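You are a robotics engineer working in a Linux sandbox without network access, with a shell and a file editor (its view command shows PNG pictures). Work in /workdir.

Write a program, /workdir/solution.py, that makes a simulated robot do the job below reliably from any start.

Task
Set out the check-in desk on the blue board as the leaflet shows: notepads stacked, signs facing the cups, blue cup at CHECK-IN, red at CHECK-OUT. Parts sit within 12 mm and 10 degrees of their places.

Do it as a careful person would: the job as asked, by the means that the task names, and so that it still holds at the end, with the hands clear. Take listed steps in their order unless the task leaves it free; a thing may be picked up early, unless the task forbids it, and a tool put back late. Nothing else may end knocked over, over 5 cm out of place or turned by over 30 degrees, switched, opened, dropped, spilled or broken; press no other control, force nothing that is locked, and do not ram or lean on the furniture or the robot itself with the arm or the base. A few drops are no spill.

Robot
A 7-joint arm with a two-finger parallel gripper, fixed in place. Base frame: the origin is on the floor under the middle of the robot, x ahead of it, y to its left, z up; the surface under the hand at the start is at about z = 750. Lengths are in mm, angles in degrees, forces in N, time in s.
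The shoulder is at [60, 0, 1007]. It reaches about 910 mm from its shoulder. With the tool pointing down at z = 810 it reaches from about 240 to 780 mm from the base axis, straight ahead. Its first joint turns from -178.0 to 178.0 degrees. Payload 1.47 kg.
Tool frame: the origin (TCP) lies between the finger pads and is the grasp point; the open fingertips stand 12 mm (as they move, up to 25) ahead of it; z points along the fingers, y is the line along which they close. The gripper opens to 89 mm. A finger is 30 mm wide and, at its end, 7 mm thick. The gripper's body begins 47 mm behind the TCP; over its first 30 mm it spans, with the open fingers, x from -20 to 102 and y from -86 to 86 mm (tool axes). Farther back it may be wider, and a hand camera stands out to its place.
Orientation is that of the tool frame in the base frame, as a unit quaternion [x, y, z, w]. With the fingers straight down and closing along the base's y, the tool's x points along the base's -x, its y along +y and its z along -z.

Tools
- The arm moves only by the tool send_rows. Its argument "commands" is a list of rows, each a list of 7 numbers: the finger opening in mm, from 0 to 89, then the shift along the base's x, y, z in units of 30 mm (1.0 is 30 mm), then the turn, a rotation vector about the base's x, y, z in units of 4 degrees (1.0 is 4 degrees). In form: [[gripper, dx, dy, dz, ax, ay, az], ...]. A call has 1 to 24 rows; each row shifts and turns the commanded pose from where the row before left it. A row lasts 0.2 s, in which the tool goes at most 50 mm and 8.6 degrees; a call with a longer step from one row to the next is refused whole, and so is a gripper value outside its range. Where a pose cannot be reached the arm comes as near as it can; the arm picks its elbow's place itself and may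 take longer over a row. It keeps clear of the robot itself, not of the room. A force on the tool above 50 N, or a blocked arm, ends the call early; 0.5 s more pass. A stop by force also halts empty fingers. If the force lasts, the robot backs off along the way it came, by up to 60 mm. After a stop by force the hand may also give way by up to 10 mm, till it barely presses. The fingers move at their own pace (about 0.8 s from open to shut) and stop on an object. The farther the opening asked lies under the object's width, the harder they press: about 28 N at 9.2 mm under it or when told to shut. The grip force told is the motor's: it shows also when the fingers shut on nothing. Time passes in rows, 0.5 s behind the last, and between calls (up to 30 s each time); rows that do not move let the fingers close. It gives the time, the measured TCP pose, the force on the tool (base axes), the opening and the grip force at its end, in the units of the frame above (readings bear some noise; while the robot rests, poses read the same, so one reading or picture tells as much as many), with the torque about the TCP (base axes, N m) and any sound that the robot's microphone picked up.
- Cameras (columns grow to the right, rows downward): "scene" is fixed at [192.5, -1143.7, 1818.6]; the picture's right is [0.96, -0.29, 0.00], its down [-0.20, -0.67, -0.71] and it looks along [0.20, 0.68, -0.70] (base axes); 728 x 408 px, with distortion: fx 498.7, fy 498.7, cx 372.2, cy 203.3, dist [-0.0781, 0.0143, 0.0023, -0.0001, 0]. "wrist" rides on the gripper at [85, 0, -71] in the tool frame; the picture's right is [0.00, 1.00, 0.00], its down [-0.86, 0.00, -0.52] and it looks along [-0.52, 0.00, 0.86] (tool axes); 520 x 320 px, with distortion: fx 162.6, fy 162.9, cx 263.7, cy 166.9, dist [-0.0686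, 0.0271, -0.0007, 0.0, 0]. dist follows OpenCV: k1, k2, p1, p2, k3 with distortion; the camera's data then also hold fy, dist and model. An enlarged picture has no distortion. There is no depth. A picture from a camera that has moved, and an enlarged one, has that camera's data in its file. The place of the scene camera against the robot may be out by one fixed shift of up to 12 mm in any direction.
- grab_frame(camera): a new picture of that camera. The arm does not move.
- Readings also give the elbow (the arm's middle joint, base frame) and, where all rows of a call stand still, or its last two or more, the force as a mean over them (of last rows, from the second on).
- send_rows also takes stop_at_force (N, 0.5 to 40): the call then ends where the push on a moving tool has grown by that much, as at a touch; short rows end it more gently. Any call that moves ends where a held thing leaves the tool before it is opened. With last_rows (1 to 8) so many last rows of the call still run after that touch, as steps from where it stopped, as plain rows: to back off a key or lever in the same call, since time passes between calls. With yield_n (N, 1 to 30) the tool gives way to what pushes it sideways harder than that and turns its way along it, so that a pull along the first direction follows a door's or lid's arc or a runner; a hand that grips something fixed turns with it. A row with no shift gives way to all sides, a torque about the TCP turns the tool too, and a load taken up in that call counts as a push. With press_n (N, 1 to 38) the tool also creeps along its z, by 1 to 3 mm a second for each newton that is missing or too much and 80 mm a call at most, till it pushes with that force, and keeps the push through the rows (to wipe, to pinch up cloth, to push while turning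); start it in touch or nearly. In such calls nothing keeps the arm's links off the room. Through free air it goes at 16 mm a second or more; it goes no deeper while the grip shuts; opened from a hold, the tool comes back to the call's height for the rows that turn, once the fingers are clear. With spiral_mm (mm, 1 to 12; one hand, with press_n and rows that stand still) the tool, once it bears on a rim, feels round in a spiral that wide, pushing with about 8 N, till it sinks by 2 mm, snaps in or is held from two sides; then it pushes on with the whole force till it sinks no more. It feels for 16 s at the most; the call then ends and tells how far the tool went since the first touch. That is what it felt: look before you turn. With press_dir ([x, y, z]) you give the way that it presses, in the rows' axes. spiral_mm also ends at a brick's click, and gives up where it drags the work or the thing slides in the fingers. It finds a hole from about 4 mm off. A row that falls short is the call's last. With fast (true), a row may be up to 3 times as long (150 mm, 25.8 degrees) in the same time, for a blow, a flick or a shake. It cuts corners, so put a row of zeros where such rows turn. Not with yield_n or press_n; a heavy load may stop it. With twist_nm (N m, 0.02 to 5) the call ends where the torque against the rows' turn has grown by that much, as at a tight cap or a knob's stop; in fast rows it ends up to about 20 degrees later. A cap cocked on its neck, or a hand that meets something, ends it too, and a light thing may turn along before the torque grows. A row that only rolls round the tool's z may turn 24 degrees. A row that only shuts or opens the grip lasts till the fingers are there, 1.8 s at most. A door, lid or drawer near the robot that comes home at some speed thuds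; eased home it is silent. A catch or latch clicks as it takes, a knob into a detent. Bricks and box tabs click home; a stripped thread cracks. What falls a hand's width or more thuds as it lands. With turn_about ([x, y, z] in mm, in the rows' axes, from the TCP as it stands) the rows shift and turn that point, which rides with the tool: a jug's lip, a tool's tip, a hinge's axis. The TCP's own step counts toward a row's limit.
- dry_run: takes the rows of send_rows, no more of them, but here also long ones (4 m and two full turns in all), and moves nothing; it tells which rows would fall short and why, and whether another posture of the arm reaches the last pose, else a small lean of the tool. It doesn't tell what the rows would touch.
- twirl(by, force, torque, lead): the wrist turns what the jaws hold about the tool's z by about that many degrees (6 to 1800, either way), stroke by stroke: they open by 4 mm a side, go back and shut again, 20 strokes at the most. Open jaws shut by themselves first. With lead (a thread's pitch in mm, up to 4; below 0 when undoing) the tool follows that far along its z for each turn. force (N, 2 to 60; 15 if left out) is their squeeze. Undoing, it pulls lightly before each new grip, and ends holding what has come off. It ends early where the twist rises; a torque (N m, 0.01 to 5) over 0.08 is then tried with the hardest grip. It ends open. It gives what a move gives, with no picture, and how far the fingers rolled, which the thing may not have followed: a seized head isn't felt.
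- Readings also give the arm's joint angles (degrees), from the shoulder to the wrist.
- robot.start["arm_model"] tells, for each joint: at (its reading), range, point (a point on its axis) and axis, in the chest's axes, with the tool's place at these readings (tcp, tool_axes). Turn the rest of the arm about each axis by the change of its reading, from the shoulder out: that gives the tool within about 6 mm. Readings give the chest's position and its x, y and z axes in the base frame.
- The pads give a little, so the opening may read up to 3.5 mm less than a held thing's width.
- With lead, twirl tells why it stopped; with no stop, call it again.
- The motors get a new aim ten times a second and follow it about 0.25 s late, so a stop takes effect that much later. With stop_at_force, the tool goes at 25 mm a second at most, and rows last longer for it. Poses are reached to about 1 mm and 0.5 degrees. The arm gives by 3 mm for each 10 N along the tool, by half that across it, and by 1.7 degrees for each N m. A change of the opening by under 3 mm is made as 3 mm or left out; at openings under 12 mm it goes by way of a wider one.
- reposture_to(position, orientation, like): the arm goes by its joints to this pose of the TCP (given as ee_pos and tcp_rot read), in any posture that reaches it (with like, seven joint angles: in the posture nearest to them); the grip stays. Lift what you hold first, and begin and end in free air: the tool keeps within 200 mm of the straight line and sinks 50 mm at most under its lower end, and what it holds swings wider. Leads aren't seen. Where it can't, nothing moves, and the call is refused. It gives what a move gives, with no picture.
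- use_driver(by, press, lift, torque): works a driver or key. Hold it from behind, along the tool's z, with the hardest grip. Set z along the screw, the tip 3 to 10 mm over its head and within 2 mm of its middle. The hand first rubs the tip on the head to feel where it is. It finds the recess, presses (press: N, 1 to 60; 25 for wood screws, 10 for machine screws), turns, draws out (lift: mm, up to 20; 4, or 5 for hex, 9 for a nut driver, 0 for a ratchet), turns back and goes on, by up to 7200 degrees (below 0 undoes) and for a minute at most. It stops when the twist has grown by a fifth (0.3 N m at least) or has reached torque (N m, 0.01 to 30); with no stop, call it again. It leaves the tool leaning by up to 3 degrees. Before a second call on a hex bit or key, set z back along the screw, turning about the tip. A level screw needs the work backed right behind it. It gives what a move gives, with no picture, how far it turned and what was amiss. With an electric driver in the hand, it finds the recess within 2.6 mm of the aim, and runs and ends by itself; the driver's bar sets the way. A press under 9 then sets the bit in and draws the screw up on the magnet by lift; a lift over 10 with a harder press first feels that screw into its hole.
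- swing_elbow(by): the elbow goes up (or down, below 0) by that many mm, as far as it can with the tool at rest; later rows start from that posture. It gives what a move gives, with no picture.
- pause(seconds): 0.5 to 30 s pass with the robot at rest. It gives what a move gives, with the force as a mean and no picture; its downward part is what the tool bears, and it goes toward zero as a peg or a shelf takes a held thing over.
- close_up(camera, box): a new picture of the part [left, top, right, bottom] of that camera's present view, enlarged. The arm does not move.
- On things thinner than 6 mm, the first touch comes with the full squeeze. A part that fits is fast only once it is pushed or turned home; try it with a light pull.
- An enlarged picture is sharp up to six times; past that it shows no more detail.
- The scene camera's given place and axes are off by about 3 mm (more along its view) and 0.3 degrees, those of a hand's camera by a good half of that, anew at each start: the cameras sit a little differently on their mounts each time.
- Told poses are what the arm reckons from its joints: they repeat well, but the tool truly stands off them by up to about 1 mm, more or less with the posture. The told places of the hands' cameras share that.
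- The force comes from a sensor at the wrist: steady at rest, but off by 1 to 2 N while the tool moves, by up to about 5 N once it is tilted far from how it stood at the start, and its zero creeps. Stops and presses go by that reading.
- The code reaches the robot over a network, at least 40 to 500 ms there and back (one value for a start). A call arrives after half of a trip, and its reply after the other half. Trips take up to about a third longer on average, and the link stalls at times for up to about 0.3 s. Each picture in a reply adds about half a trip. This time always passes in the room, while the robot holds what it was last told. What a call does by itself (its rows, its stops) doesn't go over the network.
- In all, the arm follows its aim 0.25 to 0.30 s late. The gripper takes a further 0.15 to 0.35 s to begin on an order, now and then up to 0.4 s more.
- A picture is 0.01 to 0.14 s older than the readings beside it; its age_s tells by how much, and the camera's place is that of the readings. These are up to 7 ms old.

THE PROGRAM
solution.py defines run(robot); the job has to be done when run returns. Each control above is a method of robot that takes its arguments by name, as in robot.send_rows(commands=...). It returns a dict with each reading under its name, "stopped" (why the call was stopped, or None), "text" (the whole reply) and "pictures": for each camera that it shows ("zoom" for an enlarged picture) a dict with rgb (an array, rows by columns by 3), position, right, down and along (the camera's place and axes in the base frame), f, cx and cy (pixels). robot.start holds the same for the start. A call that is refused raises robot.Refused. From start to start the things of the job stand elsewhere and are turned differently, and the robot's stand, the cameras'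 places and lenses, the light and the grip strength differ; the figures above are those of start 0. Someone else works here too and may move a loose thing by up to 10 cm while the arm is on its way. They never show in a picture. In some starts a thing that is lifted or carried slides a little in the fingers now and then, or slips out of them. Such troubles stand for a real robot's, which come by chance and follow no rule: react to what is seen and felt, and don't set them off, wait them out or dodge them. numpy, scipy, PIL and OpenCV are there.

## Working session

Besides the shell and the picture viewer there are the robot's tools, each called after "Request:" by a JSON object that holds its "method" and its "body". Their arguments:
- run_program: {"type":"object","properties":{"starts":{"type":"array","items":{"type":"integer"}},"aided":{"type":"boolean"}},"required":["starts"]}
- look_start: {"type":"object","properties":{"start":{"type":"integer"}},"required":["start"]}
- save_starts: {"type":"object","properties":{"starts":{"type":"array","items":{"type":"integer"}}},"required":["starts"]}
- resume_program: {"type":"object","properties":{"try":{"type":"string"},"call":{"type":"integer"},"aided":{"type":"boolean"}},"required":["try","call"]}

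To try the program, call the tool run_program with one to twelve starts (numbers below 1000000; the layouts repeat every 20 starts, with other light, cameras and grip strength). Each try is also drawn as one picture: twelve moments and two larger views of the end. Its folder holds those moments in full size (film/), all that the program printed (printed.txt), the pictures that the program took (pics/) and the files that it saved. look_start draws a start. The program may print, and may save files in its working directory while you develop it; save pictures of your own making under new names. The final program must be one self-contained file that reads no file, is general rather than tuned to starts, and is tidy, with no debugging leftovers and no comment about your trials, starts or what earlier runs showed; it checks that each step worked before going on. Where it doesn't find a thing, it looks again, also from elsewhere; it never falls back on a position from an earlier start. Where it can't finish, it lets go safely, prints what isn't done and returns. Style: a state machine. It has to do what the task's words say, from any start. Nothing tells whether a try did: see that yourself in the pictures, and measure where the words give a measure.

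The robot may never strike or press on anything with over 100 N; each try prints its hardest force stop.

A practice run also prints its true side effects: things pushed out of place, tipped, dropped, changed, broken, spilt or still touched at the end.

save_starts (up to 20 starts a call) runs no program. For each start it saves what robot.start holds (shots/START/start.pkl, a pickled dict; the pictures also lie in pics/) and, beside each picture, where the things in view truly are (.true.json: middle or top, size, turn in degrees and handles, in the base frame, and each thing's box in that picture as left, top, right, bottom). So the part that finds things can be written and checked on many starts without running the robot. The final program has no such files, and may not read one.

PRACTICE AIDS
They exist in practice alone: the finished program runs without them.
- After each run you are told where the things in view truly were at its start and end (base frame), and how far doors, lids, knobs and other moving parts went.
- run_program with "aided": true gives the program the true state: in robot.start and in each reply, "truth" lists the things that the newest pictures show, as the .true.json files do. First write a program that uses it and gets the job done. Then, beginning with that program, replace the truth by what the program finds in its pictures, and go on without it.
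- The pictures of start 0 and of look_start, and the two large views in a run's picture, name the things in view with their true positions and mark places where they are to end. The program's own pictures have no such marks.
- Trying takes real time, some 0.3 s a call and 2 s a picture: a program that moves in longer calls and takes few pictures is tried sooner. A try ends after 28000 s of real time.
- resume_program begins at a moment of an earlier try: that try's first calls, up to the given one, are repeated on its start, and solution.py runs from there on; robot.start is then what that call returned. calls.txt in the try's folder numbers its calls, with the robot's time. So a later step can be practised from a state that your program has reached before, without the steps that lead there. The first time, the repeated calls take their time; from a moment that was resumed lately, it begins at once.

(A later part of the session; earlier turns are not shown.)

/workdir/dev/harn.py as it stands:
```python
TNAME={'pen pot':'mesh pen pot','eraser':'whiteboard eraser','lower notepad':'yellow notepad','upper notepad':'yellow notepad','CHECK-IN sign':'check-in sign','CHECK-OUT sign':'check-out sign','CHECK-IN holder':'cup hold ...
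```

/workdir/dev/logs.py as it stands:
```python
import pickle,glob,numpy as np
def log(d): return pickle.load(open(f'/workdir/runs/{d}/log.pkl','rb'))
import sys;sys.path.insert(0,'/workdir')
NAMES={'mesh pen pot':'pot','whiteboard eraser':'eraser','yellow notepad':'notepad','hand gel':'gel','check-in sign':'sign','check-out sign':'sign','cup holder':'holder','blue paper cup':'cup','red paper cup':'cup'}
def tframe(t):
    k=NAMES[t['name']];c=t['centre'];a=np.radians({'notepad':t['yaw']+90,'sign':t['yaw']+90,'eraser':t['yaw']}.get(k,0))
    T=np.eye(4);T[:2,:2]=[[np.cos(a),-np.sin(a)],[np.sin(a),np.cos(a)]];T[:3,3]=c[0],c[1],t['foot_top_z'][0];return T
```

```bash
cd /workdir && grep -v '^  at \|^  repo\|^  grip' runs/018_start78/printed.txt | cut -c1-230 | head -90
```

```text
STATE SURVEY None 0.0
  calibrated [444.2   0.2 756. ] 0.02 [-0.26  0.46 -1.98  0.22 -0.03 -0.  ] [-2.34 -3.2   6.07  0.07 -0.04 -0.15] 0.85
  found? pen pot 1 None
  found? eraser 1 None
  found? lower notepad 1 None
  found? upper notepad 1 None
  found? CHECK-IN sign 1 None
  found? CHECK-OUT sign 1 None
  found? CHECK-IN holder 1 None
  found? CHECK-OUT holder 1 None
  found? blue cup 1 None
  found? red cup 1 None
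  found? hand gel 1 None
  found? pen pot 3 (([ 511.8, -363.6,  750.3]), (-0.0), (0.58), 1.0, (6.1), 0, False) ERR [-0.2  0.4  0.3  0. ]
  found? eraser 3 (([527.4, 357.2, 749.8]), (10.2), (0.47), 0.94, (6.5), 0, False) ERR [-1.6  1.2 -0.2  1.2]
  found? lower notepad 3 (([ 320.8, -444. ,  790. ]), (15.1), (0.66), 0.92, (5.7), 0, False) ERR [-1.2  1.   0.   0.1]
  found? upper notepad 3 (([341.5, 428. , 789.1]), (-2.8), (0.63), 0.95, (3.8), 0, False) ERR [-1.5  1.  -0.9  0.2]
  found? CHECK-IN sign 3 (([ 697.9, -352.9,  769.6]), (-109.5), (0.52), 0.9, (6.6), 0, False) ERR [-0.1  1.1 -0.4  0.5]
  found? CHECK-OUT sign 3 (([732.5, 346.2, 769.7]), (83.0), (0.62), 0.89, (4.1), 0, False) ERR [-1.5  0.2 -0.3  0. ]
  found? CHECK-IN holder 3 (([743. ,  89. , 750.2]), (0.0), (0.61), 0.98, (6.8), 0, False) ERR [-1.   1.   0.2  0. ]
  found? CHECK-OUT holder 3 (([743.4, -65.3, 750.2]), (-0.0), (0.59), 0.98, (8.9), 0, False) ERR [-0.6  0.7  0.2  0. ]
  found? blue cup 3 (([736.1, 190.8, 750.7]), (-0.0), (0.62), 0.9, (5.2), 0, True) ERR [-0.9  0.8  0.7  0. ]
  found? hand gel 3 (([ 721.9, -159.4,  749.7]), (0.0), (0.53), 0.85, (6.5), 0, True) ERR [-1.1  0.6 -0.3  0. ]
STATE CHOOSE None 38.6
STATE APPROACH pen pot 38.6
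  plan 186 930 (0.1, 0.0, 26, [0.04, 0.04, -1.0], [-31.0, -31.0, 94.0], [-44.0, 23.0, -1.0, 95.0, 4.0, 62.0, -1.0], [559.0, 200.0, 756.0])
  confirm pen pot [ 512.4 -364.5  750.4] 0.6 1.0 0.9 [1. 0.] APPROACH ERR [ 0.4 -0.5  0.4  0. ]
STATE TAKE pen pot 73.0
  confirm pen pot [ 512.6 -364.3  750.3] 0.6 1.0 0.75 [0.3 0. ] TAKE ERR [ 0.6 -0.3  0.3  0. ]
STATE CARRY pen pot 84.3
STATE SET_DOWN pen pot 95.7
stopped: stopped in row 7: the force on the tool changed by as much as was asked; the commanded pose now lies on the row's line, as far along as the tool got [571.2, 158.1, 850.9] [0.4 0.  0.4]
STATE VERIFY pen pot 104.5
  confirm pen pot [559.9 198.5 756. ] 0.53 1.0 1.69 [2. 0.] VERIFY ERR [-1.1  0.5  0.   0. ]
STATE CHOOSE pen pot 104.5
STATE APPROACH eraser 104.5
  plan 18 18 (0.5, 0.0, 72, [0.0, -0.0, -1.0], [0.0, 0.0, 34.0], [39.0, 29.0, -1.0, 97.0, 1.0, 54.0, 26.0], [559.0, -200.0, 756.0])
  confirm eraser [526.8 357.4 750.1] 0.68 0.97 1.89 [0.7 1. ] APPROACH ERR [-2.2  1.4  0.1  0.3]
STATE TAKE eraser 112.8
  confirm eraser [526.3 357.7 750.1] 0.63 0.92 1.57 [0.6 0.1] TAKE ERR [-2.7  1.7  0.1  0.4]
STATE CARRY eraser 124.1
stopped: stopped in row 7: the held thing left the tool; the commanded pose is now the measured one [545.8, -160.4, 817.5] [-0.4  0.4  1.8]
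carry: stopped in row 7: the held thing left the tool; the commanded pose is now the measured one
STATE RECOVER eraser 136.0
STATE CHOOSE eraser 140.5
STATE SEARCH eraser 140.5
  found? eraser 1 (([ 555.6, -145.7,  755.9]), (0.1), (0.2), 0.26, (5.0), 0, True) ERR [ 26.6 -32.7  -0.1  -0.9]
  found? eraser 3 (([ 528.5, -111.2,  756.8]), (1.4), (0.6), 0.96, (4.9), 0, True) ERR [-0.5  1.8  0.8  0.4]
STATE CHOOSE eraser 172.0
STATE APPROACH eraser 172.0
  plan 0 0 None
approach: there is no way to take the eraser
STATE RECOVER eraser 172.0
STATE CHOOSE eraser 172.0
STATE SEARCH eraser 172.0
  found? eraser 1 (([ 528.2, -111.7,  757.4]), (1.4), (0.63), 0.96, (5.0), 0, True) ERR [-0.8  1.3  1.4  0.4]
STATE CHOOSE eraser 205.1
STATE APPROACH eraser 205.1
  plan 0 0 None
approach: there is no way to take the eraser
STATE RECOVER eraser 205.1
STATE CHOOSE eraser 205.1
STATE SEARCH eraser 205.1
  found? eraser 1 (([ 528.2, -111.7,  757.5]), (1.4), (0.64), 0.96, (5.0), 0, True) ERR [-0.8  1.3  1.5  0.4]
STATE CHOOSE eraser 237.2
STATE APPROACH lower notepad 237.2
  plan 56 56 (8.7, 3.9, 28, [0.88, 0.47, -0.0], [-92.0, -2.0, 3.0], [-94.0, 59.0, 0.0, 67.0, 40.0, 111.0, -43.0], [541.0, 0.0, 780.0])
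  confirm lower notepad [ 322.  -443.1  790.2] 0.79 0.95 1.7 [1.5 0.3] APPROACH ERR [-0.   1.9  0.2  0.4]
STATE TAKE lower notepad 251.8
  confirm lower notepad [ 321.8 -443.3  790.5] 0.76 0.95 1.52 [0.4 0.2] TAKE ERR [-0.2  1.7  0.5  0.4]
STATE CARRY lower notepad 265.0
STATE SET_DOWN lower notepad 277.9
stopped: stopped in row 9: the force on the tool changed by as much as was asked; the commanded pose now lies on the row's line, as far along as the tool got [438.3, -1.7, 821.2] [ 0.7 -1.   1.2]
STATE PUSH lower notepad 292.0
stopped: stopped in row 9: the force on the tool changed by as much as was asked; the commanded pose now lies on the row's line, as far along as the tool got [438.5, 0.6, 794.8] [-1.  -0.3  0.3]
STATE VERIFY lower notepad 311.1
  confirm lower notepad [545.9  -0.5 780. ] 0.59 0.96 0.98 [4.7 0. ] VERIFY ERR [ 2.9 -0.5  3.   0. ] tilt 5
STATE CHOOSE lower notepad 311.1
STATE APPROACH upper notepad 311.1
  plan 56 52 (9.8, 3.9, 28, [0.88, -0.47, -0.0], [-92.0, 2.0, 3.0], [96.0, 43.0, -1.0, 97.0, -46.0, 95.0, 47.0], [541.0, 0.0, 786.0])
  confirm upper notepad [342.2 428.9 790.2] 0.76 0.98 1.63 [1.6 0.1] APPROACH ERR [-0.8  1.9  0.2  0.3]
STATE TAKE upper notepad 326.0
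  confirm upper notepad [341.9 429.  790.2] 0.76 0.98 1.46 [0.3 0.1] TAKE ERR [-1.1  2.   0.2  0.4]
STATE CARRY upper notepad 339.1
STATE SET_DOWN upper notepad 352.4
STATE PUSH upper notepad 366.1
stopped: stopped in row 13: the force on the tool changed by as much as was asked; the commanded pose now lies on the row's line, as far along as the tool got [435.0, 0.1, 800.0] [ 0.6 -0.3  0.2]
STATE VERIFY upper notepad 385.4
  confirm upper notepad [544.6   1.9 785.7] 0.51 0.95 1.13 [3.7 0.9] VERIFY ERR [ 1.6 -0.1  2.7  0.9] tilt 5
STATE CHOOSE upper notepad 385.4
```

```bash
cd /workdir && grep -v '^  at \|^  repo\|^  grip' runs/018_start92/printed.txt | cut -c1-230 | sed -n 1,80p
```

```text
STATE SURVEY None 0.0
  calibrated [ 444.5 -200.3  756. ] -0.09 [ 0.64  0.91 -3.19  0.09  0.22  0.09] [ 1.54 -0.77 -0.3  -0.23 -0.15 -0.12] 0.79
  found? pen pot 1 None
  found? eraser 1 None
  found? lower notepad 1 None
  found? upper notepad 1 None
  found? CHECK-IN sign 1 None
  found? CHECK-OUT sign 1 None
  found? CHECK-IN holder 1 None
  found? CHECK-OUT holder 1 None
  found? blue cup 1 None
  found? red cup 1 None
  found? hand gel 1 None
  found? pen pot 3 (([ 495.7, -548.6,  749.5]), (0.0), (0.51), 0.99, (4.3), 0, False) ERR [-1.3 -0.6 -0.5  0. ]
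  found? eraser 3 (([522.7, 153.4, 750.2]), (10.0), (0.44), 0.95, (6.9), 0, False) ERR [-0.3 -0.6  0.2 -1. ]
  found? lower notepad 3 (([ 340.1, -604.6,  789.2]), (2.0), (0.61), 0.98, (3.1), 0, False) ERR [-1.9 -0.6 -0.8  0. ]
  found? upper notepad 3 (([340.6, 230.1, 789.7]), (2.9), (0.62), 0.98, (5.4), 0, False) ERR [ 0.6  1.1 -0.3 -0.1]
  found? CHECK-IN sign 3 (([ 715.9, -564.9,  769.8]), (-85.9), (0.6), 0.92, (2.5), 0, False) ERR [-1.1  0.1 -0.2  0.1]
  found? CHECK-OUT sign 3 (([717.6, 152.4, 770.1]), (86.6), (0.53), 0.92, (6.6), 0, False) ERR [-0.4 -0.6  0.1 -0.4]
  found? CHECK-IN holder 3 (([ 728.1, -146.8,  749.8]), (0.0), (0.58), 0.94, (8.0), 0, False) ERR [ 0.1  0.2 -0.2  0. ]
  found? CHECK-OUT holder 3 (([ 739.7, -255.6,  750. ]), (-0.0), (0.54), 0.84, (6.7), 0, False) ERR [-0.3 -0.6  0.   0. ]
  found? blue cup 3 (([735.3, -26.4, 750.1]), (0.0), (0.57), 0.87, (6.0), 0, True) ERR [ 0.3 -0.4  0.1  0. ]
  found? hand gel 3 (([ 737.4, -390.6,  749.8]), (0.0), (0.5), 0.76, (5.0), 0, True) ERR [-0.6 -0.6 -0.2  0. ]
STATE CHOOSE None 41.5
STATE APPROACH pen pot 41.5
  plan 107 535 (1.8, 1.5, 26, [0.15, -0.16, -0.98], [20.0, 39.0, 94.0], [-48.0, 35.0, -1.0, 80.0, 1.0, 52.0, -19.0], [560.0, -0.0, 756.0])
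  confirm pen pot [ 496.2 -548.4  750.1] 0.68 1.0 1.84 [0.8 0.1] APPROACH ERR [-0.8 -0.4  0.1  0. ]
STATE TAKE pen pot 76.8
  confirm pen pot [ 496.4 -548.2  750.2] 0.62 1.0 1.31 [0.2 0.1] TAKE ERR [-0.6 -0.2  0.2  0. ]
STATE CARRY pen pot 86.3
STATE SET_DOWN pen pot 97.1
stopped: stopped in row 6: the force on the tool changed by as much as was asked; the commanded pose now lies on the row's line, as far along as the tool got [542.0, 39.6, 849.4] [0.  0.  0.7]
STATE VERIFY pen pot 104.8
  confirm pen pot [560.3   0.6 756.2] 0.62 1.0 1.7 [1.2 0. ] VERIFY ERR [-0.7  0.6  0.2  0. ]
STATE CHOOSE pen pot 104.8
STATE APPROACH eraser 104.8
  plan 18 16 (0.7, 0.0, 72, [0.0, -0.0, -1.0], [0.0, 0.0, 34.0], [19.0, 12.0, -1.0, 122.0, 0.0, 46.0, 8.0], [559.0, -400.0, 756.0])
  confirm eraser [522.9 153.8 750.4] 0.62 0.95 1.88 [0.5 0.9] APPROACH ERR [-0.1 -0.2  0.4 -0.1]
STATE TAKE eraser 111.7
  confirm eraser [522.7 153.7 750.3] 0.58 0.92 1.52 [0.3 0.1] TAKE ERR [-0.3 -0.3  0.3  0. ]
STATE CARRY eraser 121.1
STATE SET_DOWN eraser 135.8
stopped: stopped in row 7: the force on the tool changed by as much as was asked; the commanded pose now lies on the row's line, as far along as the tool got [559.0, -400.0, 790.1] [-0.6  0.1  0.8]
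STATE VERIFY eraser 144.5
  confirm eraser [ 559.7 -398.9  756.1] 0.69 0.99 1.93 [1.7 0.3] VERIFY ERR [-1.3  0.1  0.1 -0.4]
STATE CHOOSE eraser 144.5
STATE APPROACH lower notepad 144.5
  plan 40 40 (2.3, 0.0, 28, [1.0, -0.0, -0.0], [-88.0, 0.0, 3.0], [-96.0, 51.0, 1.0, 82.0, 66.0, 78.0, -42.0], [542.0, -200.0, 780.0])
  confirm lower notepad [ 341.8 -604.2  789.9] 0.73 0.97 1.84 [1.9 0.2] APPROACH ERR [-0.2 -0.2 -0.1 -0. ]
STATE TAKE lower notepad 154.1
  confirm lower notepad [ 341.4 -604.6  789.7] 0.79 0.97 1.47 [0.6 0.2] TAKE ERR [-0.6 -0.6 -0.3 -0.2]
STATE CARRY lower notepad 165.2
STATE SET_DOWN lower notepad 177.1
STATE PUSH lower notepad 188.4
stopped: stopped in row 9: the force on the tool changed by as much as was asked; the commanded pose now lies on the row's line, as far along as the tool got [439.2, -200.3, 795.5] [-0.6  0.   0.1]
STATE VERIFY lower notepad 206.1
  confirm lower notepad [ 542.7 -199.8  781.3] 0.72 0.95 1.5 [1.8 0.2] VERIFY ERR [ 0.7 -0.8  1.3 -0.1]
STATE CHOOSE lower notepad 206.1
STATE APPROACH upper notepad 206.1
  plan 40 40 (18.9, 8.6, 28, [0.79, -0.62, -0.0], [-93.0, 4.0, 3.0], [96.0, 18.0, 0.0, 140.0, -43.0, 86.0, 58.0], [542.0, -200.0, 786.0])
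  confirm upper notepad [340.4 226.5 789.7] 0.76 0.96 1.59 [3.6 0.3] APPROACH ERR [ 0.4 -2.5 -0.3 -0.3]
STATE TAKE upper notepad 225.2
  confirm upper notepad [340.4 226.7 790.1] 0.76 0.98 1.48 [0.5 0.1] TAKE ERR [ 0.4 -2.3  0.1 -0.2]
STATE CARRY upper notepad 236.3
STATE SET_DOWN upper notepad 247.8
STATE PUSH upper notepad 259.2
stopped: stopped in row 14: the force on the tool changed by as much as was asked; the commanded pose now lies on the row's line, as far along as the tool got [439.1, -200.2, 800.8] [-0.7 -0.3  0.3]
STATE VERIFY upper notepad 278.5
  confirm upper notepad [ 542.1 -196.9  786.7] 0.68 0.95 1.5 [3.7 0.1] VERIFY ERR [ 0.1 -1.9  0.7 -0. ]
STATE CHOOSE upper notepad 278.5
STATE APPROACH CHECK-IN sign 278.5
  plan 13 2 (33.2, 11.4, (77.86337105672763), [-0.48, 0.5, -0.72], [-1.0, -83.0, 48.0], [-49.0, 62.0, 0.0, 43.0, 28.0, 60.0, -64.0], [395.0, -50.0, 756.0])
  confirm CHECK-IN sign [ 715.8 -565.   769.9] 0.62 0.91 1.81 [0.2 0.2] APPROACH ERR [-1.2 -0.  -0.1 -0.1]
STATE TAKE CHECK-IN sign 286.6
  confirm CHECK-IN sign [ 715.6 -565.1  769.8] 0.64 0.9 1.61 [0.3 0.1] TAKE ERR [-1.4 -0.1 -0.2 -0. ]
STATE CARRY CHECK-IN sign 296.1
STATE SET_DOWN CHECK-IN sign 307.4
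stopped: stopped in row 6: the force on the tool changed by as much as was asked; the commanded pose now lies on the row's line, as far along as the tool got [393.5, -132.8, 806.5] [-0.6 -1.1  1.1]
STATE VERIFY CHECK-IN sign 315.1
  confirm CHECK-IN sign [393.7 -46.9 756.3] 0.68 0.79 1.73 [3.5 1.1] VERIFY ERR [ 0.7 -0.9  0.3 -0.2]
```

View /workdir/runs/018_start78/film.png

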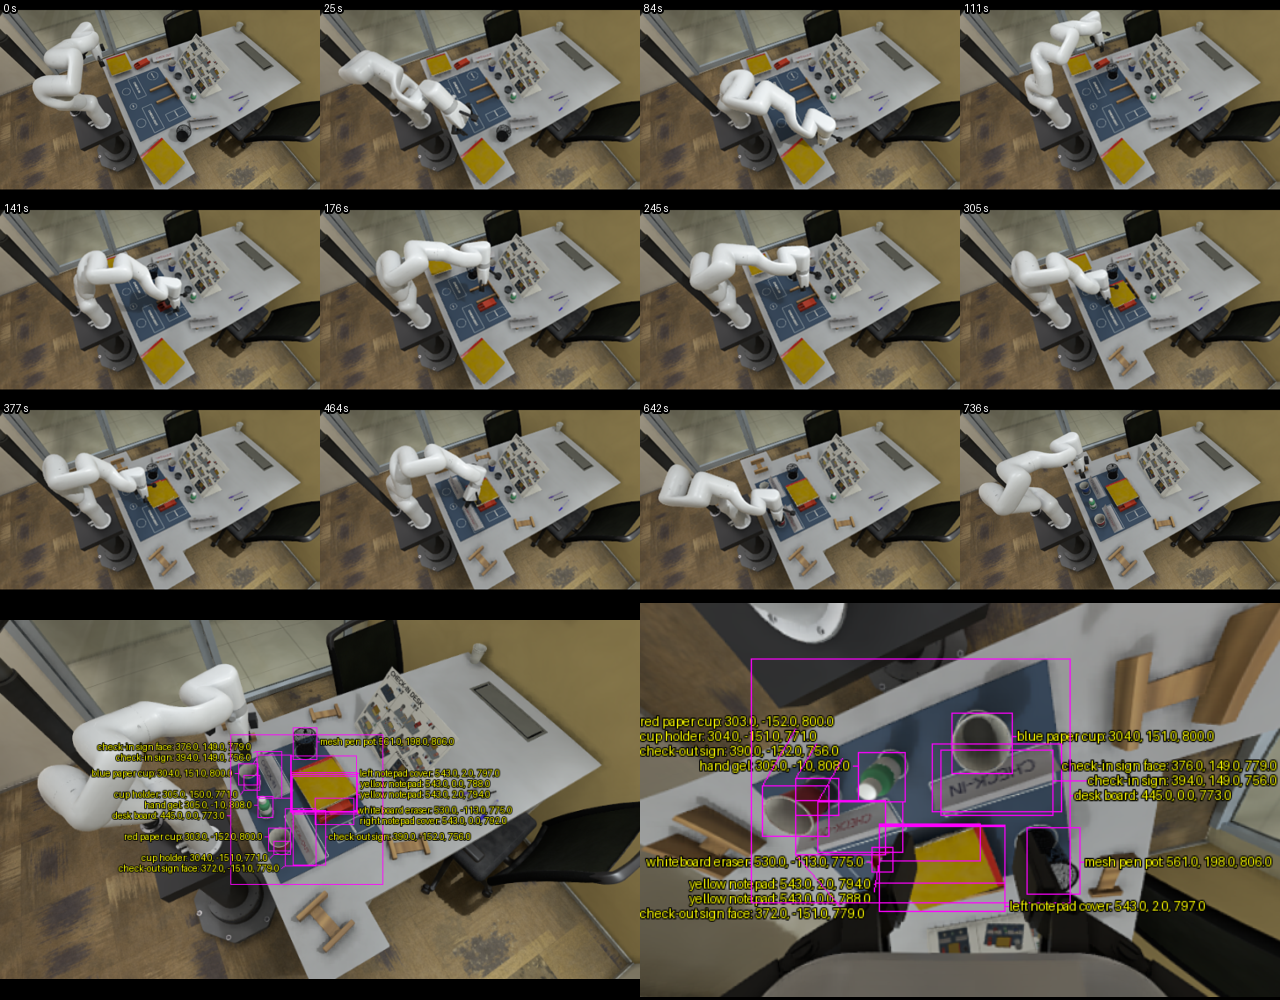

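```bash
cd /workdir && grep -v '^  at \|^  repo\|^  grip' runs/018_start92/printed.txt | cut -c1-200 | sed -n '125,200p'
```

```text
STATE APPROACH red cup 476.8
  plan 24 120 (2.1, 0.0, 80, [0.0, -0.0, -1.0], [-0.0, 0.0, 93.0], [-13.0, -43.0, 1.0, 163.0, 1.0, 60.0, -3.0], [306.0, -349.0, 760.0])
  confirm red cup [303.8 -49.3 770.5] 0.74 0.69 1.35 [0.7 0.1] APPROACH ERR [ 0.8 -0.3  2.5  0. ]
STATE TAKE red cup 485.0
  confirm red cup [303.9 -49.  770.1] 0.66 0.67 1.11 [0.5 0. ] TAKE ERR [0.9 0.  2.1 0. ]
STATE CARRY red cup 493.5
STATE SET_DOWN red cup 501.9
stopped: stopped in row 9: the held thing left the tool; the commanded pose is now the measured one [305.6, -349.0, 852.1] [ 0.2 -0.5  1. ]
STATE VERIFY red cup 510.9
  confirm red cup [ 306.2 -349.4  761. ] 0.72 0.64 1.64 [1.1 0. ] VERIFY ERR [ 0.2 -0.4  1.   0. ]
STATE CHOOSE red cup 510.9
STATE APPROACH hand gel 510.9
  plan 16 80 (8.2, 4.2, 62, [0.48, -0.28, -0.83], [-6.0, 4.0, 72.0], [-27.0, 44.0, -4.0, 78.0, 6.0, 25.0, -3.0], [305.0, -200.0, 756.0])
  confirm hand gel [ 737.1 -390.3  750.2] 0.64 0.83 1.94 [0.6 0. ] APPROACH ERR [-0.9 -0.3  0.2  0. ]
STATE TAKE hand gel 518.1
  confirm hand gel [ 737.4 -390.3  750.4] 0.61 0.87 1.3 [0.4 0.1] TAKE ERR [-0.6 -0.3  0.4  0. ]
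STATE CARRY hand gel 528.1
STATE SET_DOWN hand gel 537.8
stopped: stopped in row 8: the force on the tool changed by as much as was asked; the commanded pose now lies on the row's line, as far along as the tool got [298.2, -202.6, 829.5] [0.7 0.4 0.7]
STATE VERIFY hand gel 545.9
  confirm hand gel [ 304.7 -199.5  756.5] 0.6 0.84 1.89 [0.7 0. ] VERIFY ERR [-0.3 -0.5  0.5  0. ]
STATE CHOOSE hand gel 545.9
STATE INSPECT hand gel 545.9
  found? pen pot 1 (([560.6,   0.3, 756. ]), (51.5), (0.42), 1.0, (6.1), 0, False) ERR [-0.4  0.3  0.   0. ]
  found? eraser 1 (([ 560.5, -400.4,  756.3]), (-0.6), (0.55), 0.94, (6.2), 0, False) ERR [-0.5 -1.4  0.3 -0.6]
  found? upper notepad 1 (([ 541.7, -194. ,  788.8]), (-0.1), (0.54), 0.97, (6.9), 0, False) ERR [-0.3  1.   2.8 -0.1]
  found? CHECK-IN sign 1 (([393.2, -45.9, 755.2]), (-0.4), (0.53), 0.85, (4.5), 0, False) ERR [ 0.2  0.1 -0.8  0.6]
  found? CHECK-OUT sign 1 (([ 388.2, -349.4,  755.8]), (-0.3), (0.49), 0.88, (5.3), 0, False) ERR [-0.8  0.6 -0.2 -0.3]
  found? blue cup 1 (([303.6, -49. , 760.1]), (-69.3), (0.66), 0.8, (3.7), 0, False) ERR [0.6 0.  0.1 0. ]
  found? red cup 1 (([ 305.7, -348.6,  761.4]), (-112.6), (0.58), 0.67, (4.7), 0, False) ERR [-0.3  0.4  1.4  0. ]
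  found? hand gel 1 (([ 305.9, -199.9,  756.1]), (50.7), (0.48), 0.87, (4.2), 0, False) ERR [ 0.9 -0.9  0.1  0. ]
  fallen pen pot [((0.5), 0.98, 3), ((0.24), 0.97, 21), ((0.24), 0.94, 40), ((0.22), 0.98, 11), ((0.22), 0.95, 57), ((0.22), 0.94, 7), ((0.21), 0.96, 18), ((0.26), 0.76, 49)]
  fallen pen pot [((0.5), 0.99, 3), ((0.49), 0.99, 3), ((0.41), 0.92, 6)]
  fallen pen pot [((0.5), 0.99, 3), ((0.5), 0.98, 3), ((0.5), 0.98, 3)]
  fallen pen pot [((0.5), 0.99, 3)]
  found? pen pot 3 (([562.6,  -3.6, 755.9]), (5.7), (0.45), 0.99, (6.2), 3, False) ERR [ 1.6 -3.6 -0.1  0. ]
  found? CHECK-IN sign 3 (([393.2, -45.9, 755.2]), (-0.4), (0.58), 0.86, (4.1), 0, False) ERR [ 0.2  0.1 -0.8  0.6]
  fallen CHECK-OUT sign [((0.49), 0.87, 2), ((0.39), 0.86, 6), ((0.35), 0.85, 2), ((0.35), 0.81, 3), ((0.3), 0.77, 3), ((0.32), 0.71, 3), ((0.28), 0.77, 60), ((0.25), 0.82, 10)]
  fallen CHECK-OUT sign [((0.5), 0.87, 2), ((0.5), 0.87, 2), ((0.43), 0.86, 5)]
  fallen CHECK-OUT sign [((0.5), 0.87, 2), ((0.5), 0.87, 2), ((0.43), 0.86, 5)]
  fallen CHECK-OUT sign [((0.5), 0.87, 2)]
  found? CHECK-OUT sign 3 (([ 388.1, -349.3,  756.4]), (-0.2), (0.49), 0.87, (5.3), 0, False) ERR [-0.9  0.7  0.4 -0.2]
  found? red cup 3 (([ 305.8, -348.9,  761. ]), (0.0), (0.57), 0.8, (4.7), 0, False) ERR [-0.2  0.1  1.   0. ]
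  fallen hand gel [((0.52), 0.88, 2), ((0.45), 0.8, 2), ((0.47), 0.75, 1), ((0.32), 0.79, 9), ((0.32), 0.79, 15), ((0.32), 0.64, 5), ((0.27), 0.55, 39), ((0.23), 0.59, 30)]
  fallen hand gel [((0.52), 0.91, 3), ((0.53), 0.88, 2), ((0.52), 0.86, 2)]
  fallen hand gel [((0.53), 0.88, 2), ((0.53), 0.88, 2), ((0.52), 0.86, 2)]
  fallen hand gel [((0.53), 0.87, 2)]
  found? hand gel 3 (([ 306. , -199.9,  755.6]), (18.3), (0.49), 0.87, (4.2), 0, False) ERR [ 1.  -0.9 -0.4  0. ]
STATE CHOOSE None 585.1
STATE APPROACH upper notepad 585.1
  plan 0 0 None
approach: there is no way to take the upper notepad
STATE RECOVER upper notepad 585.1
STATE CHOOSE upper notepad 585.1
STATE SEARCH upper notepad 585.1
  found? upper notepad 1 (([ 542.8, -194.4,  787.8]), (-0.1), (0.55), 0.96, (5.0), 0, False) ERR [ 0.8  0.6  1.8 -0.1]
STATE CHOOSE upper notepad 645.7
STATE INSPECT upper notepad 645.7
  found? pen pot 1 (([562.6,  -3.8, 755.9]), (5.7), (0.49), 0.99, (6.2), 3, False) ERR [ 1.6 -3.8 -0.1  0. ]
  found? eraser 1 (([ 560.6, -400.4,  756.5]), (-0.6), (0.57), 0.95, (6.2), 0, False) ERR [-0.4 -1.4  0.5 -0.6]
  found? upper notepad 1 (([ 541.3, -193.5,  789.9]), (-0.0), (0.6), 0.97, (6.9), 0, False) ERR [-0.7  1.5  3.9  0. ]
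  found? CHECK-IN sign 1 (([393.4, -46.1, 754.7]), (-0.5), (0.54), 0.85, (4.5), 0, False) ERR [ 0.4 -0.1 -1.3  0.5]
  found? CHECK-OUT sign 1 (([ 388.1, -349.3,  756.4]), (-0.1), (0.5), 0.87, (5.3), 0, False) ERR [-0.9  0.7  0.4 -0.1]
  found? blue cup 1 (([303.7, -49.1, 759.9]), (-69.3), (0.67), 0.81, (3.7), 0, False) ERR [ 0.7 -0.1 -0.1  0. ]
  found? red cup 1 (([ 305.6, -348.7,  761.2]), (0.0), (0.59), 0.79, (4.7), 0, False) ERR [-0.4  0.3  1.2  0. ]
  found? hand gel 1 (([ 305.9, -199.9,  755.6]), (18.3), (0.49), 0.86, (4.2), 0, False) ERR [ 0.9 -0.9 -0.4  0. ]
  found? CHECK-OUT sign 3 (([ 388.1, -349.3,  756.4]), (-0.1), (0.55), 0.9, (4.8), 0, False) ERR [-0.9  0.7  0.4 -0.1]
  fallen hand gel [((0.53), 0.86, 2), ((0.46), 0.78, 5), ((0.4), 0.86, 12), ((0.37), 0.76, 13), ((0.36), 0.73, 13), ((0.34), 0.74, 5), ((0.29), 0.69, 14), ((0.28), 0.53, 28)]
  fallen hand gel [((0.56), 0.93, 4), ((0.55), 0.92, 4), ((0.53), 0.86, 2)]
  fallen hand gel [((0.55), 0.91, 4), ((0.55), 0.91, 4), ((0.53), 0.87, 3)]
  fallen hand gel [((0.55), 0.92, 4)]
  found? hand gel 3 (([ 308.7, -200.5,  762. ]), (-173.2), (0.5), 0.92, (4.1), 4, False) ERR [ 3.7 -1.5  6.   0. ]
STATE CHOOSE None 681.1
STATE APPROACH upper notepad 681.1
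  plan 0 0 None
approach: there is no way to take the upper notepad
```

```bash
cd /workdir && grep -B6 -A8 'has moved\|left the tool' runs/018_start86/printed.txt | cut -c1-200 | head -70; cat dev/lib.py dev/cases.py dev/t12.py
```

```text
  at [ 785.  -439.1  870.1] err [ 0.4  0.1 -0.5] [-0.3 -0.1  0.1] F [-0.2  0.5  1.2] w 78.0 q [-35  66   2  48  35  29 -52]
  confirm CHECK-IN sign [ 742.5 -471.8  750.2] 0.48 0.85 1.44 [4.7 0.2] APPROACH ERR [ 10.5 -22.8 -19.8   0.5]
STATE TAKE CHECK-IN sign 283.4
  at [ 785.  -443.6  870.1] err [-0.6  0.1  0.2] [-0.2 -0.  -0.1] F [-0.2  0.3  1.2] w 78.0 q [-35  67   2  46  35  30 -52]
  at [ 785.1 -443.6  805.1] err [-0.   0.1 -0.2] [ 0.2  0.2 -0.2] F [-0.3  0.2  1.2] w 78.0 q [-36  75   4  41  35  27 -54]
  confirm CHECK-IN sign [ 742.3 -472.2  750.2] 0.44 0.67 0.93 [0.5 0.1] TAKE ERR [ 10.3 -23.2 -19.8   0.5]
take: the CHECK-IN sign has moved
STATE RECOVER CHECK-IN sign 288.4
  grip 77.86337105672763 -> 78.0 0.0 F [-0.2  0.3  1.1] [-0.05, 0.12, -0.02] [785.2, -443.5, 805.3]
  at [ 785.  -443.6  870.1] err [ 0.3 -0.3 -0. ] [-0.3 -0.2  0. ] F [-0.1  0.3  1.1] w 78.0 q [-35  67   3  46  34  30 -52]
STATE CHOOSE CHECK-IN sign 293.4
STATE SEARCH CHECK-IN sign 293.4
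  at [ 785.3 -443.9  921.9] err [-0.1  0.8  0.3] [ 0.  -0.  -0.1] F [-0.4  0.3  1.1] w 78.0 q [-35  63   1  45  32  34 -48]
  repo [ 753.9 -355.6  952. ] err [0.1 0.6 0.4] [-0.1 -0.1 -0.2] want [-27  46   0  64  -1  42   9] q [-27  46  -1  64   0  42   9] None
  repo [ 684.7 -315.9 1006.5] err [-0.4  0.1 -0. ] [-0.1 -0.2 -0.1] want [-19  29  -1  82 -34  50  67] q [-18  28  -4  82 -32  50  67] None
--
  at [744.8 226.5 825.5] err [-0.6 -0.5  0. ] [0.3 0.1 0. ] F [0.  0.2 0.7] w 50.8 q [ 26  46  -4  82 -40  36  48]
  confirm CHECK-OUT sign [727.2 242.9 770.7] 0.55 0.86 1.31 [0.4 0.1] TAKE ERR [ 0.2 -1.1  0.7 -0. ]
  at [744.5 226.3 825.5] err [-0.2 -0.3 -0. ] [-0.2 -0.1 -0.1] F [-0.3  0.   0.9] w 50.8 q [ 26  46  -4  82 -41  36  49]
  grip 0 -> 0.8 18.1 F [-0.1  0.   3.5] [-0.06, 0.03, -0.01] [745.2, 226.6, 827.5]
STATE CARRY CHECK-OUT sign 368.8
  at [745.2 226.6 842.5] err [-0.6 -0.1 -2.5] [ 0.   0.1 -0.1] F [-0.1  0.3  0.5] w 0.8 q [ 26  45  -4  82 -40  37  48]
stopped: stopped in row 13: the held thing left the tool; the commanded pose is now the measured one [393.1, -245.0, 828.3] [-0.9  0.5 -0.6]
carry: stopped in row 13: the held thing left the tool; the commanded pose is now the measured one
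STATE RECOVER CHECK-OUT sign 380.9
  grip 51.207933301801404 -> 51.2 0.0 F [-0.7  0.4 -0.4] [-0.04, -0.05, 0.1] [392.8, -244.9, 828.3]
STATE CHOOSE CHECK-OUT sign 385.1
STATE SEARCH CHECK-OUT sign 385.1
  at [ 392.8 -244.9  939.9] err [-0.5  0.3 -0.2] [ 0.1 -0.1  0.1] F [-0.8  0.4 -0.4] w 51.2 q [ 14   3 -30 124 -39  77  78]
  repo [434.8 -66.6 956.5] err [-0.3  0.6 -0.3] [-0.   0.  -0.2] want [  8  -7   0 130 -33  75 126] q [  8  -7   0 130 -33  75 127] None
  at [434.8 -66.6 956.5] err [ 0.  -0.8  0.6] [-0.1  0.1  0.3] F [-0.3  0.2 -0.3] w 51.2 q [  8  -7   0 130 -33  75 126]
  repo [ 368.9 -103.2  975. ] err [-0.7 -0.1 -0.5] [ 0.  -0.1  0.2] want [ -8 -28   2 143 -20  68  82] q [ -7 -28   1 143 -20  68  82] None
import sys,glob,os,pickle,time,types,numpy as np,cv2
from logs import log,NAMES,tframe
from mont import mont
np.set_printoptions(suppress=True,linewidth=200)
S=types.ModuleType('S');sys.modules['S']=S;S.DBG=print
for f in sorted(glob.glob('/workdir/src/[a-g]_*.py')): exec(compile(open(f).read(),f,'exec'),S.__dict__)
globals().update({k:v for k,v in S.__dict__.items() if not k.startswith('__')})
RUNS=[os.path.basename(d) for d in sorted(glob.glob('/workdir/runs/01[01]_*'))]
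KIN=Kinematics(pickle.load(open('/workdir/shots/0/start.pkl','rb')))
def is_scene(e): return e['pic']['rgb'].shape[1]>600
def mkview(e,cams):
    parts=[apply(e['tool'],b) for b in hand_bodies(e['width'])]
    if is_scene(e):
        q=KIN.postures(e['tool'])
        if len(q): parts+=S.arm_bodies(KIN,q[np.abs(q[:,4]).argmin()]) if hasattr(S,'arm_bodies') else []
    return View(e['pic'],cams['scene' if is_scene(e) else 'wrist'],parts)
def true_board(L):
    b=[t for e in L for t in e['truth'] if t['name']=='desk board'][0]['centre'];return flat(b[0],b[1],756,0)
def newcams(): return {k:Camera(np.eye(4),np.full(3,132,np.float32)) for k in('wrist','scene')}
def truecams(d,L):
    C=pickle.load(open('/workdir/dev/truecal.pkl','rb'))[d];cams=newcams();B=true_board(L)
    for k in cams:
        cams[k].correction=small_move(C[k])
    ring_=apply(B,[[x,y,-6] for x in np.arange(-200,230,10) for y in(-285,285)]+[[x,y,-6] for y in np.arange(-270,270,10) for x in(-215,220)])
    for k in cams:
        vals=[]
        for e in L[:20]:
            if is_scene(e)==(k=='scene'):
                v=mkview(e,cams);vals.append(v.rgb[v.index(ring_)][v.shows(ring_)])
        cams[k].white=np.median(np.vstack(vals),0).astype(np.float32)
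    return cams
def crop(v,T,half,mid,size=320):
    """picture patch round a part, and a function that maps base points into it"""
    c=apply(T,mid);u=v.project(c);s=size/2/(half*v.focal[0]/((c-v.frame[:3,3])@v.frame[:3,2]))
    A=np.array([[s,0,size/2-s*u[0]],[0,s,size/2-s*u[1]]])
    im=cv2.warpAffine(np.clip(v.rgb/v.camera.white*170,0,255),A,(size,size),flags=cv2.INTER_CUBIC)
    return np.clip(im,0,255).astype(np.uint8),lambda P:v.project(P)@A[:,:2].T+A[:,2]

LOOKOF={'mesh pen pot':'pot','whiteboard eraser':'eraser','yellow notepad':'notepad','hand gel':'gel','check-in sign':'CHECK-IN sign','check-out sign':'CHECK-OUT sign','cup holder':'holder','blue paper cup':'blue cup','red paper cup':'red cup'}
def things(entries):
    D={}
    for e in entries:
        for t in e['truth']:
            if t['name'] in LOOKOF and not any(k[0]==t['name'] and np.linalg.norm(np.subtract(k[1],t['centre']))<4 for k in D): D[(t['name'],tuple(t['centre']))]=t
    out=[(LOOKOF[t['name']],tframe(t),t) for t in D.values()]
    b=[o for o in out if o[0]=='blue cup'];r=[o for o in out if o[0]=='red cup']
    if b and r and np.linalg.norm((b[0][1]-r[0][1])[:3,3])<12: out=[o for o in out if 'cup' not in o[0]]+[('nested blue cup',b[0][1],b[0][2])]
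    return out
def err(T,G,k):
    d=(T-G)[:3,3];return np.r_[d,0 if k in('pot','holder','gel') or 'cup' in k else wrap(yaw_of(T)-yaw_of(G))]
def pieces(th,skip): return [(p,o[1]) for o in th if o is not skip and o[0]!='pot' for p in LOOKS[o[0]]]
def draw(v,k,T,half=None,size=320,others=()):
    look=LOOKS[k];m=middle_of(look);half=half or 1.25*max(np.linalg.norm(p.corners-m,axis=1).max() for p in look)
    im,f=crop(v,T,half,m,size);tr,_=trace_part(v,look,T,4,list(others))
    if tr:
        fits=(tr.strengths*np.exp(-.5*(tr.places/np.maximum(tr.scale,.8)[:,None])**2)).max(1)
        for u,s in zip(f(tr.points),fits): cv2.circle(im,tuple(u.round().astype(int).tolist()),1,(255,0,255) if s<.25 else (0,255,0),-1)
    return im
from lib2 import *
TN={'pen pot':'mesh pen pot','eraser':'whiteboard eraser','lower notepad':'yellow notepad','upper notepad':'yellow notepad','CHECK-IN sign':'check-in sign','CHECK-OUT sign':'check-out sign','CHECK-IN holder':'cup holder','CHECK-OUT holder':'cup holder','blue cup':'blue paper cup','red cup':'red paper cup','hand gel':'hand gel'}
if __name__=='__main__':
  C=[]
  for s in (62,63,65,66,69):
    L,B,cams=load(f'014_start{s}');i=0;seen=set()
    drops={}
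    for l in open(f'/workdir/runs/014_start{s}/printed.txt'):
        if l.startswith('DROPPED'): drops[l[8:l.index('[')-1]]=eval(l[l.index('['):l.index(']')+1])
    while i<len(L):
        j=i
        while j<len(L) and L[j]['tag']==L[i]['tag']: j+=1
        tag=L[i]['tag'];name=tag[7:]
        if tag.startswith('SEARCH') and name in drops and name not in seen:
            seen.add(name);es=L[i:min(j,i+26)]
            tr=[t for e in es[:7] for t in e['truth'] if t['name']==TN[name]]
            if tr:
                t=min(tr,key=lambda t:np.linalg.norm(np.subtract(t['centre'],drops[name])))
                if t['tilt']>2 or t['foot_top_z'][0]>772:
                    allt=things(L[max(0,i-30):i][::-1][:0]+es[:7])
                    C.append(dict(s=s,name=name,t=t,es=es,cams=cams,B=B,drop=drops[name],all=allt));print(s,name,len(es),t)
        i=j
  pickle.dump(C,open('cases14.pkl','wb'))
  ims=[]
  for c in C:
    vs=[vw(e,c['cams']) for e in c['es'][:7]];P=np.array(c['t']['centre'])
    vs=[v for v in vs if v.shows(P[None])[0]]
    v=min(vs,key=lambda v:np.abs(v.project(P)/v.size-.5).max()+(v.size[0]>600)) if vs else None
    if v: ims.append(crop(v,shift(*P),130,np.zeros(3),260)[0])
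  grid(ims,5)
from lib import *
import json
S.DBG=lambda *a:None
BY={0:-100,1:-50,2:-50,3:-50,5:-100,11:0,12:-200,14:0,15:-50,18:0,19:0}
from harn import TNAME
def desk_of(d):
    L=log(d);B=true_board(L);desk=Desk(B);T={}
    for e in L[:20]:
        for t in e['truth']:
            if t['name'] in LOOKOF: T[t['name'],round(t['centre'][1],-1)]=t
    for p in desk.parts:
        k=[k for k in T if k[0]==TNAME[p.name]][0];desk.note(p,tframe(T.pop(k)))
    desk.nested=True;return desk
low=lambda desk,T,F,o:clearance([x for x in desk.fixtures if x[0] in GROUND],T@np.array(F),hand_points(o)).min()
S.LOW=-50
if __name__=='__main__':
  P=Planner(KIN);ims=[]
  for d in RUNS[int(sys.argv[1])::2][:int(sys.argv[2])]:
    desk=desk_of(d);row=[];im=np.full((450,500,3),255,np.uint8);px=lambda p:(int(200-p[1]/2.7),int(400-p[0]/2.2))
    cv2.polylines(im,[np.array([px(p) for p in apply(desk.board,oblong(-200,200,-270,270,0))])],0,(0,0,0))
    for i,p in enumerate(desk.parts):
        t0=time.time();tg=desk.target(p)
        pl=P.plan(desk,p,[tg]);pl=pl and [pl]
        if pl:
            g=pl[0].grasp;q=KIN.follow(through([p.frame@T for T in g.way_in]),pl[0].posture[None])[0][-1,0];way=P.lowest_carry(p.frame@g.way_in[-1],q,pl[0].goal@g.landing,p.kind,g,desk.obstacles(desk.moving_with(p)));F=[T@inverse(g.hold) for T in way];z=[apply(T,hull_points(p.kind)[:,:3])[:,2].min()-756 for T in F]
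            row.append(f'{p.kind} c{pl[0].cost:.0f} h{np.mean(z):.0f}/{max(z):.0f} g{low(desk,p.frame,g.way_in[:2],g.opening):.0f}/{low(desk,pl[0].goal,[g.way_out[0],g.landing],g.release):.0f}')
            for T,h in zip(F,z): cv2.circle(im,px(T[:3,3]),int(1+h/25),[int(c) for c in np.random.default_rng(i).integers(0,220,3)],1)
        else: row.append(p.name+' NONE')
        if p is desk.red: desk.nested=False
        desk.note(p,tg)
    print(d,' | '.join(row));ims.append(im)
  mont(ims,3,gamma=1,out=f'm{sys.argv[1]}.png')
```

```bash
cd /workdir && grep 'found? CHECK-IN sign\|confirm CHECK-IN sign\|calibrated' runs/018_start86/printed.txt | cut -c1-200; cat dev/t19.py; nproc; free -g | head -2
```

```text
  calibrated [443.9 -99.9 756. ] -0.18 [-0.94  0.49 -3.07  0.17 -0.02  0.01] [ 0.56 -0.66  9.29  0.08 -0.09  0.15] 0.82
  found? CHECK-IN sign 1 None
  found? CHECK-IN sign 3 (([ 742.2, -467.1,  750.3]), (-97.7), (0.36), 0.85, (4.1), 0, False) ERR [ 10.2 -18.1 -19.7   0.3]
  confirm CHECK-IN sign [ 742.5 -471.8  750.2] 0.48 0.85 1.44 [4.7 0.2] APPROACH ERR [ 10.5 -22.8 -19.8   0.5]
  confirm CHECK-IN sign [ 742.3 -472.2  750.2] 0.44 0.67 0.93 [0.5 0.1] TAKE ERR [ 10.3 -23.2 -19.8   0.5]
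  found? CHECK-IN sign 1 (([ 742.7, -471.8,  750.4]), (-97.3), (0.25), 0.71, (3.8), 0, True) ERR [ 10.7 -22.8 -19.6   0.7]
  found? CHECK-IN sign 3 (([ 730.8, -448.8,  770.1]), (-97.7), (0.57), 0.93, (3.8), 0, True) ERR [-1.2  0.2  0.1  0.3]
  confirm CHECK-IN sign [ 730.7 -449.2  769.7] 0.63 0.94 1.8 [0.6 0.1] APPROACH ERR [-1.3 -0.2 -0.3  0.3]
  confirm CHECK-IN sign [ 730.8 -449.4  769.5] 0.65 0.88 1.4 [0.3 0.1] TAKE ERR [-1.2 -0.4 -0.5  0.4]
  confirm CHECK-IN sign [388.   52.1 755.9] 0.69 0.91 1.63 [6.6 0.1] VERIFY ERR [ 0.   0.1 -0.1 -0.3]
  found? CHECK-IN sign 1 (([387.3,  52.3, 755.7]), (-0.4), (0.6), 0.88, (5.3), 0, False) ERR [-0.7  0.3 -0.3 -0.4]
  confirm CHECK-IN sign [387.9  52.3 755.9] 0.65 0.86 1.81 [0.6 0.1] APPROACH ERR [-0.1  0.3 -0.1 -0.5]
  confirm CHECK-IN sign [388.2  51.9 755.7] 0.64 0.8 1.53 [0.5 0.2] TAKE ERR [ 0.2 -0.1 -0.3 -0.3]
  confirm CHECK-IN sign [395.   51.6 756.4] 0.63 0.85 1.84 [1.5 0.1] VERIFY ERR [ 0.   0.6  0.4 -0. ]
  found? CHECK-IN sign 1 (([394.6,  51. , 755.7]), (0.1), (0.64), 0.84, (5.4), 0, False) ERR [-0.4  0.  -0.3  0.1]
# survey regression on new-format logs
from cases import *
def run1(r):
    L,B,cams=load(r);es=[e for e in L if e['tag'].startswith('SURVEY')][:19];views=[vw(e,cams) for e in es];del L
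    th=things(es);d=Desk(B);S.DBG=lambda *a:None;rec={}
    ss=Desk.search_standing
    def spy(self,part,*a):
        o=ss(self,part,*a);rec.setdefault(part.name,[]).extend((s,self.nested) for s in o);return o
    Desk.search_standing=spy;t0=time.time();d.find(views);Desk.search_standing=ss;row=[]
    for p in d.parts:
        if p is d.red and d.nested: continue
        if not p.located: row.append(p.name+' MISSING');continue
        e=min(np.linalg.norm((T-p.frame)[:3,3]) for k,T,t in th if t['name']==TN[p.name])
        sc=sorted(((s.score,np.linalg.norm((s.frame-p.frame)[:3,3]),n) for s,n in rec[p.name]),reverse=True)
        wrong=[s for s,dd,n in sc if (min(np.linalg.norm((T-x.frame)[:3,3]) for k,T,t in th if t['name']==TN[p.name] for x,_ in rec[p.name] if x.score==s)>8) or (p is d.blue and not n)]
        row.append(f'{p.kind[:3]} {sc[0][0]:.2f}/{max(wrong,default=0):.2f} e{e:.0f}')
    print(r[-2:],d.nested,' | '.join(row),f'{time.time()-t0:.0f}s',flush=True)
for s in sys.argv[2:]: run1(f'{sys.argv[1]}_start{s}')
2
               total        used        free      shared  buff/cache   available
Mem:               3           0           3           0           0           3
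```

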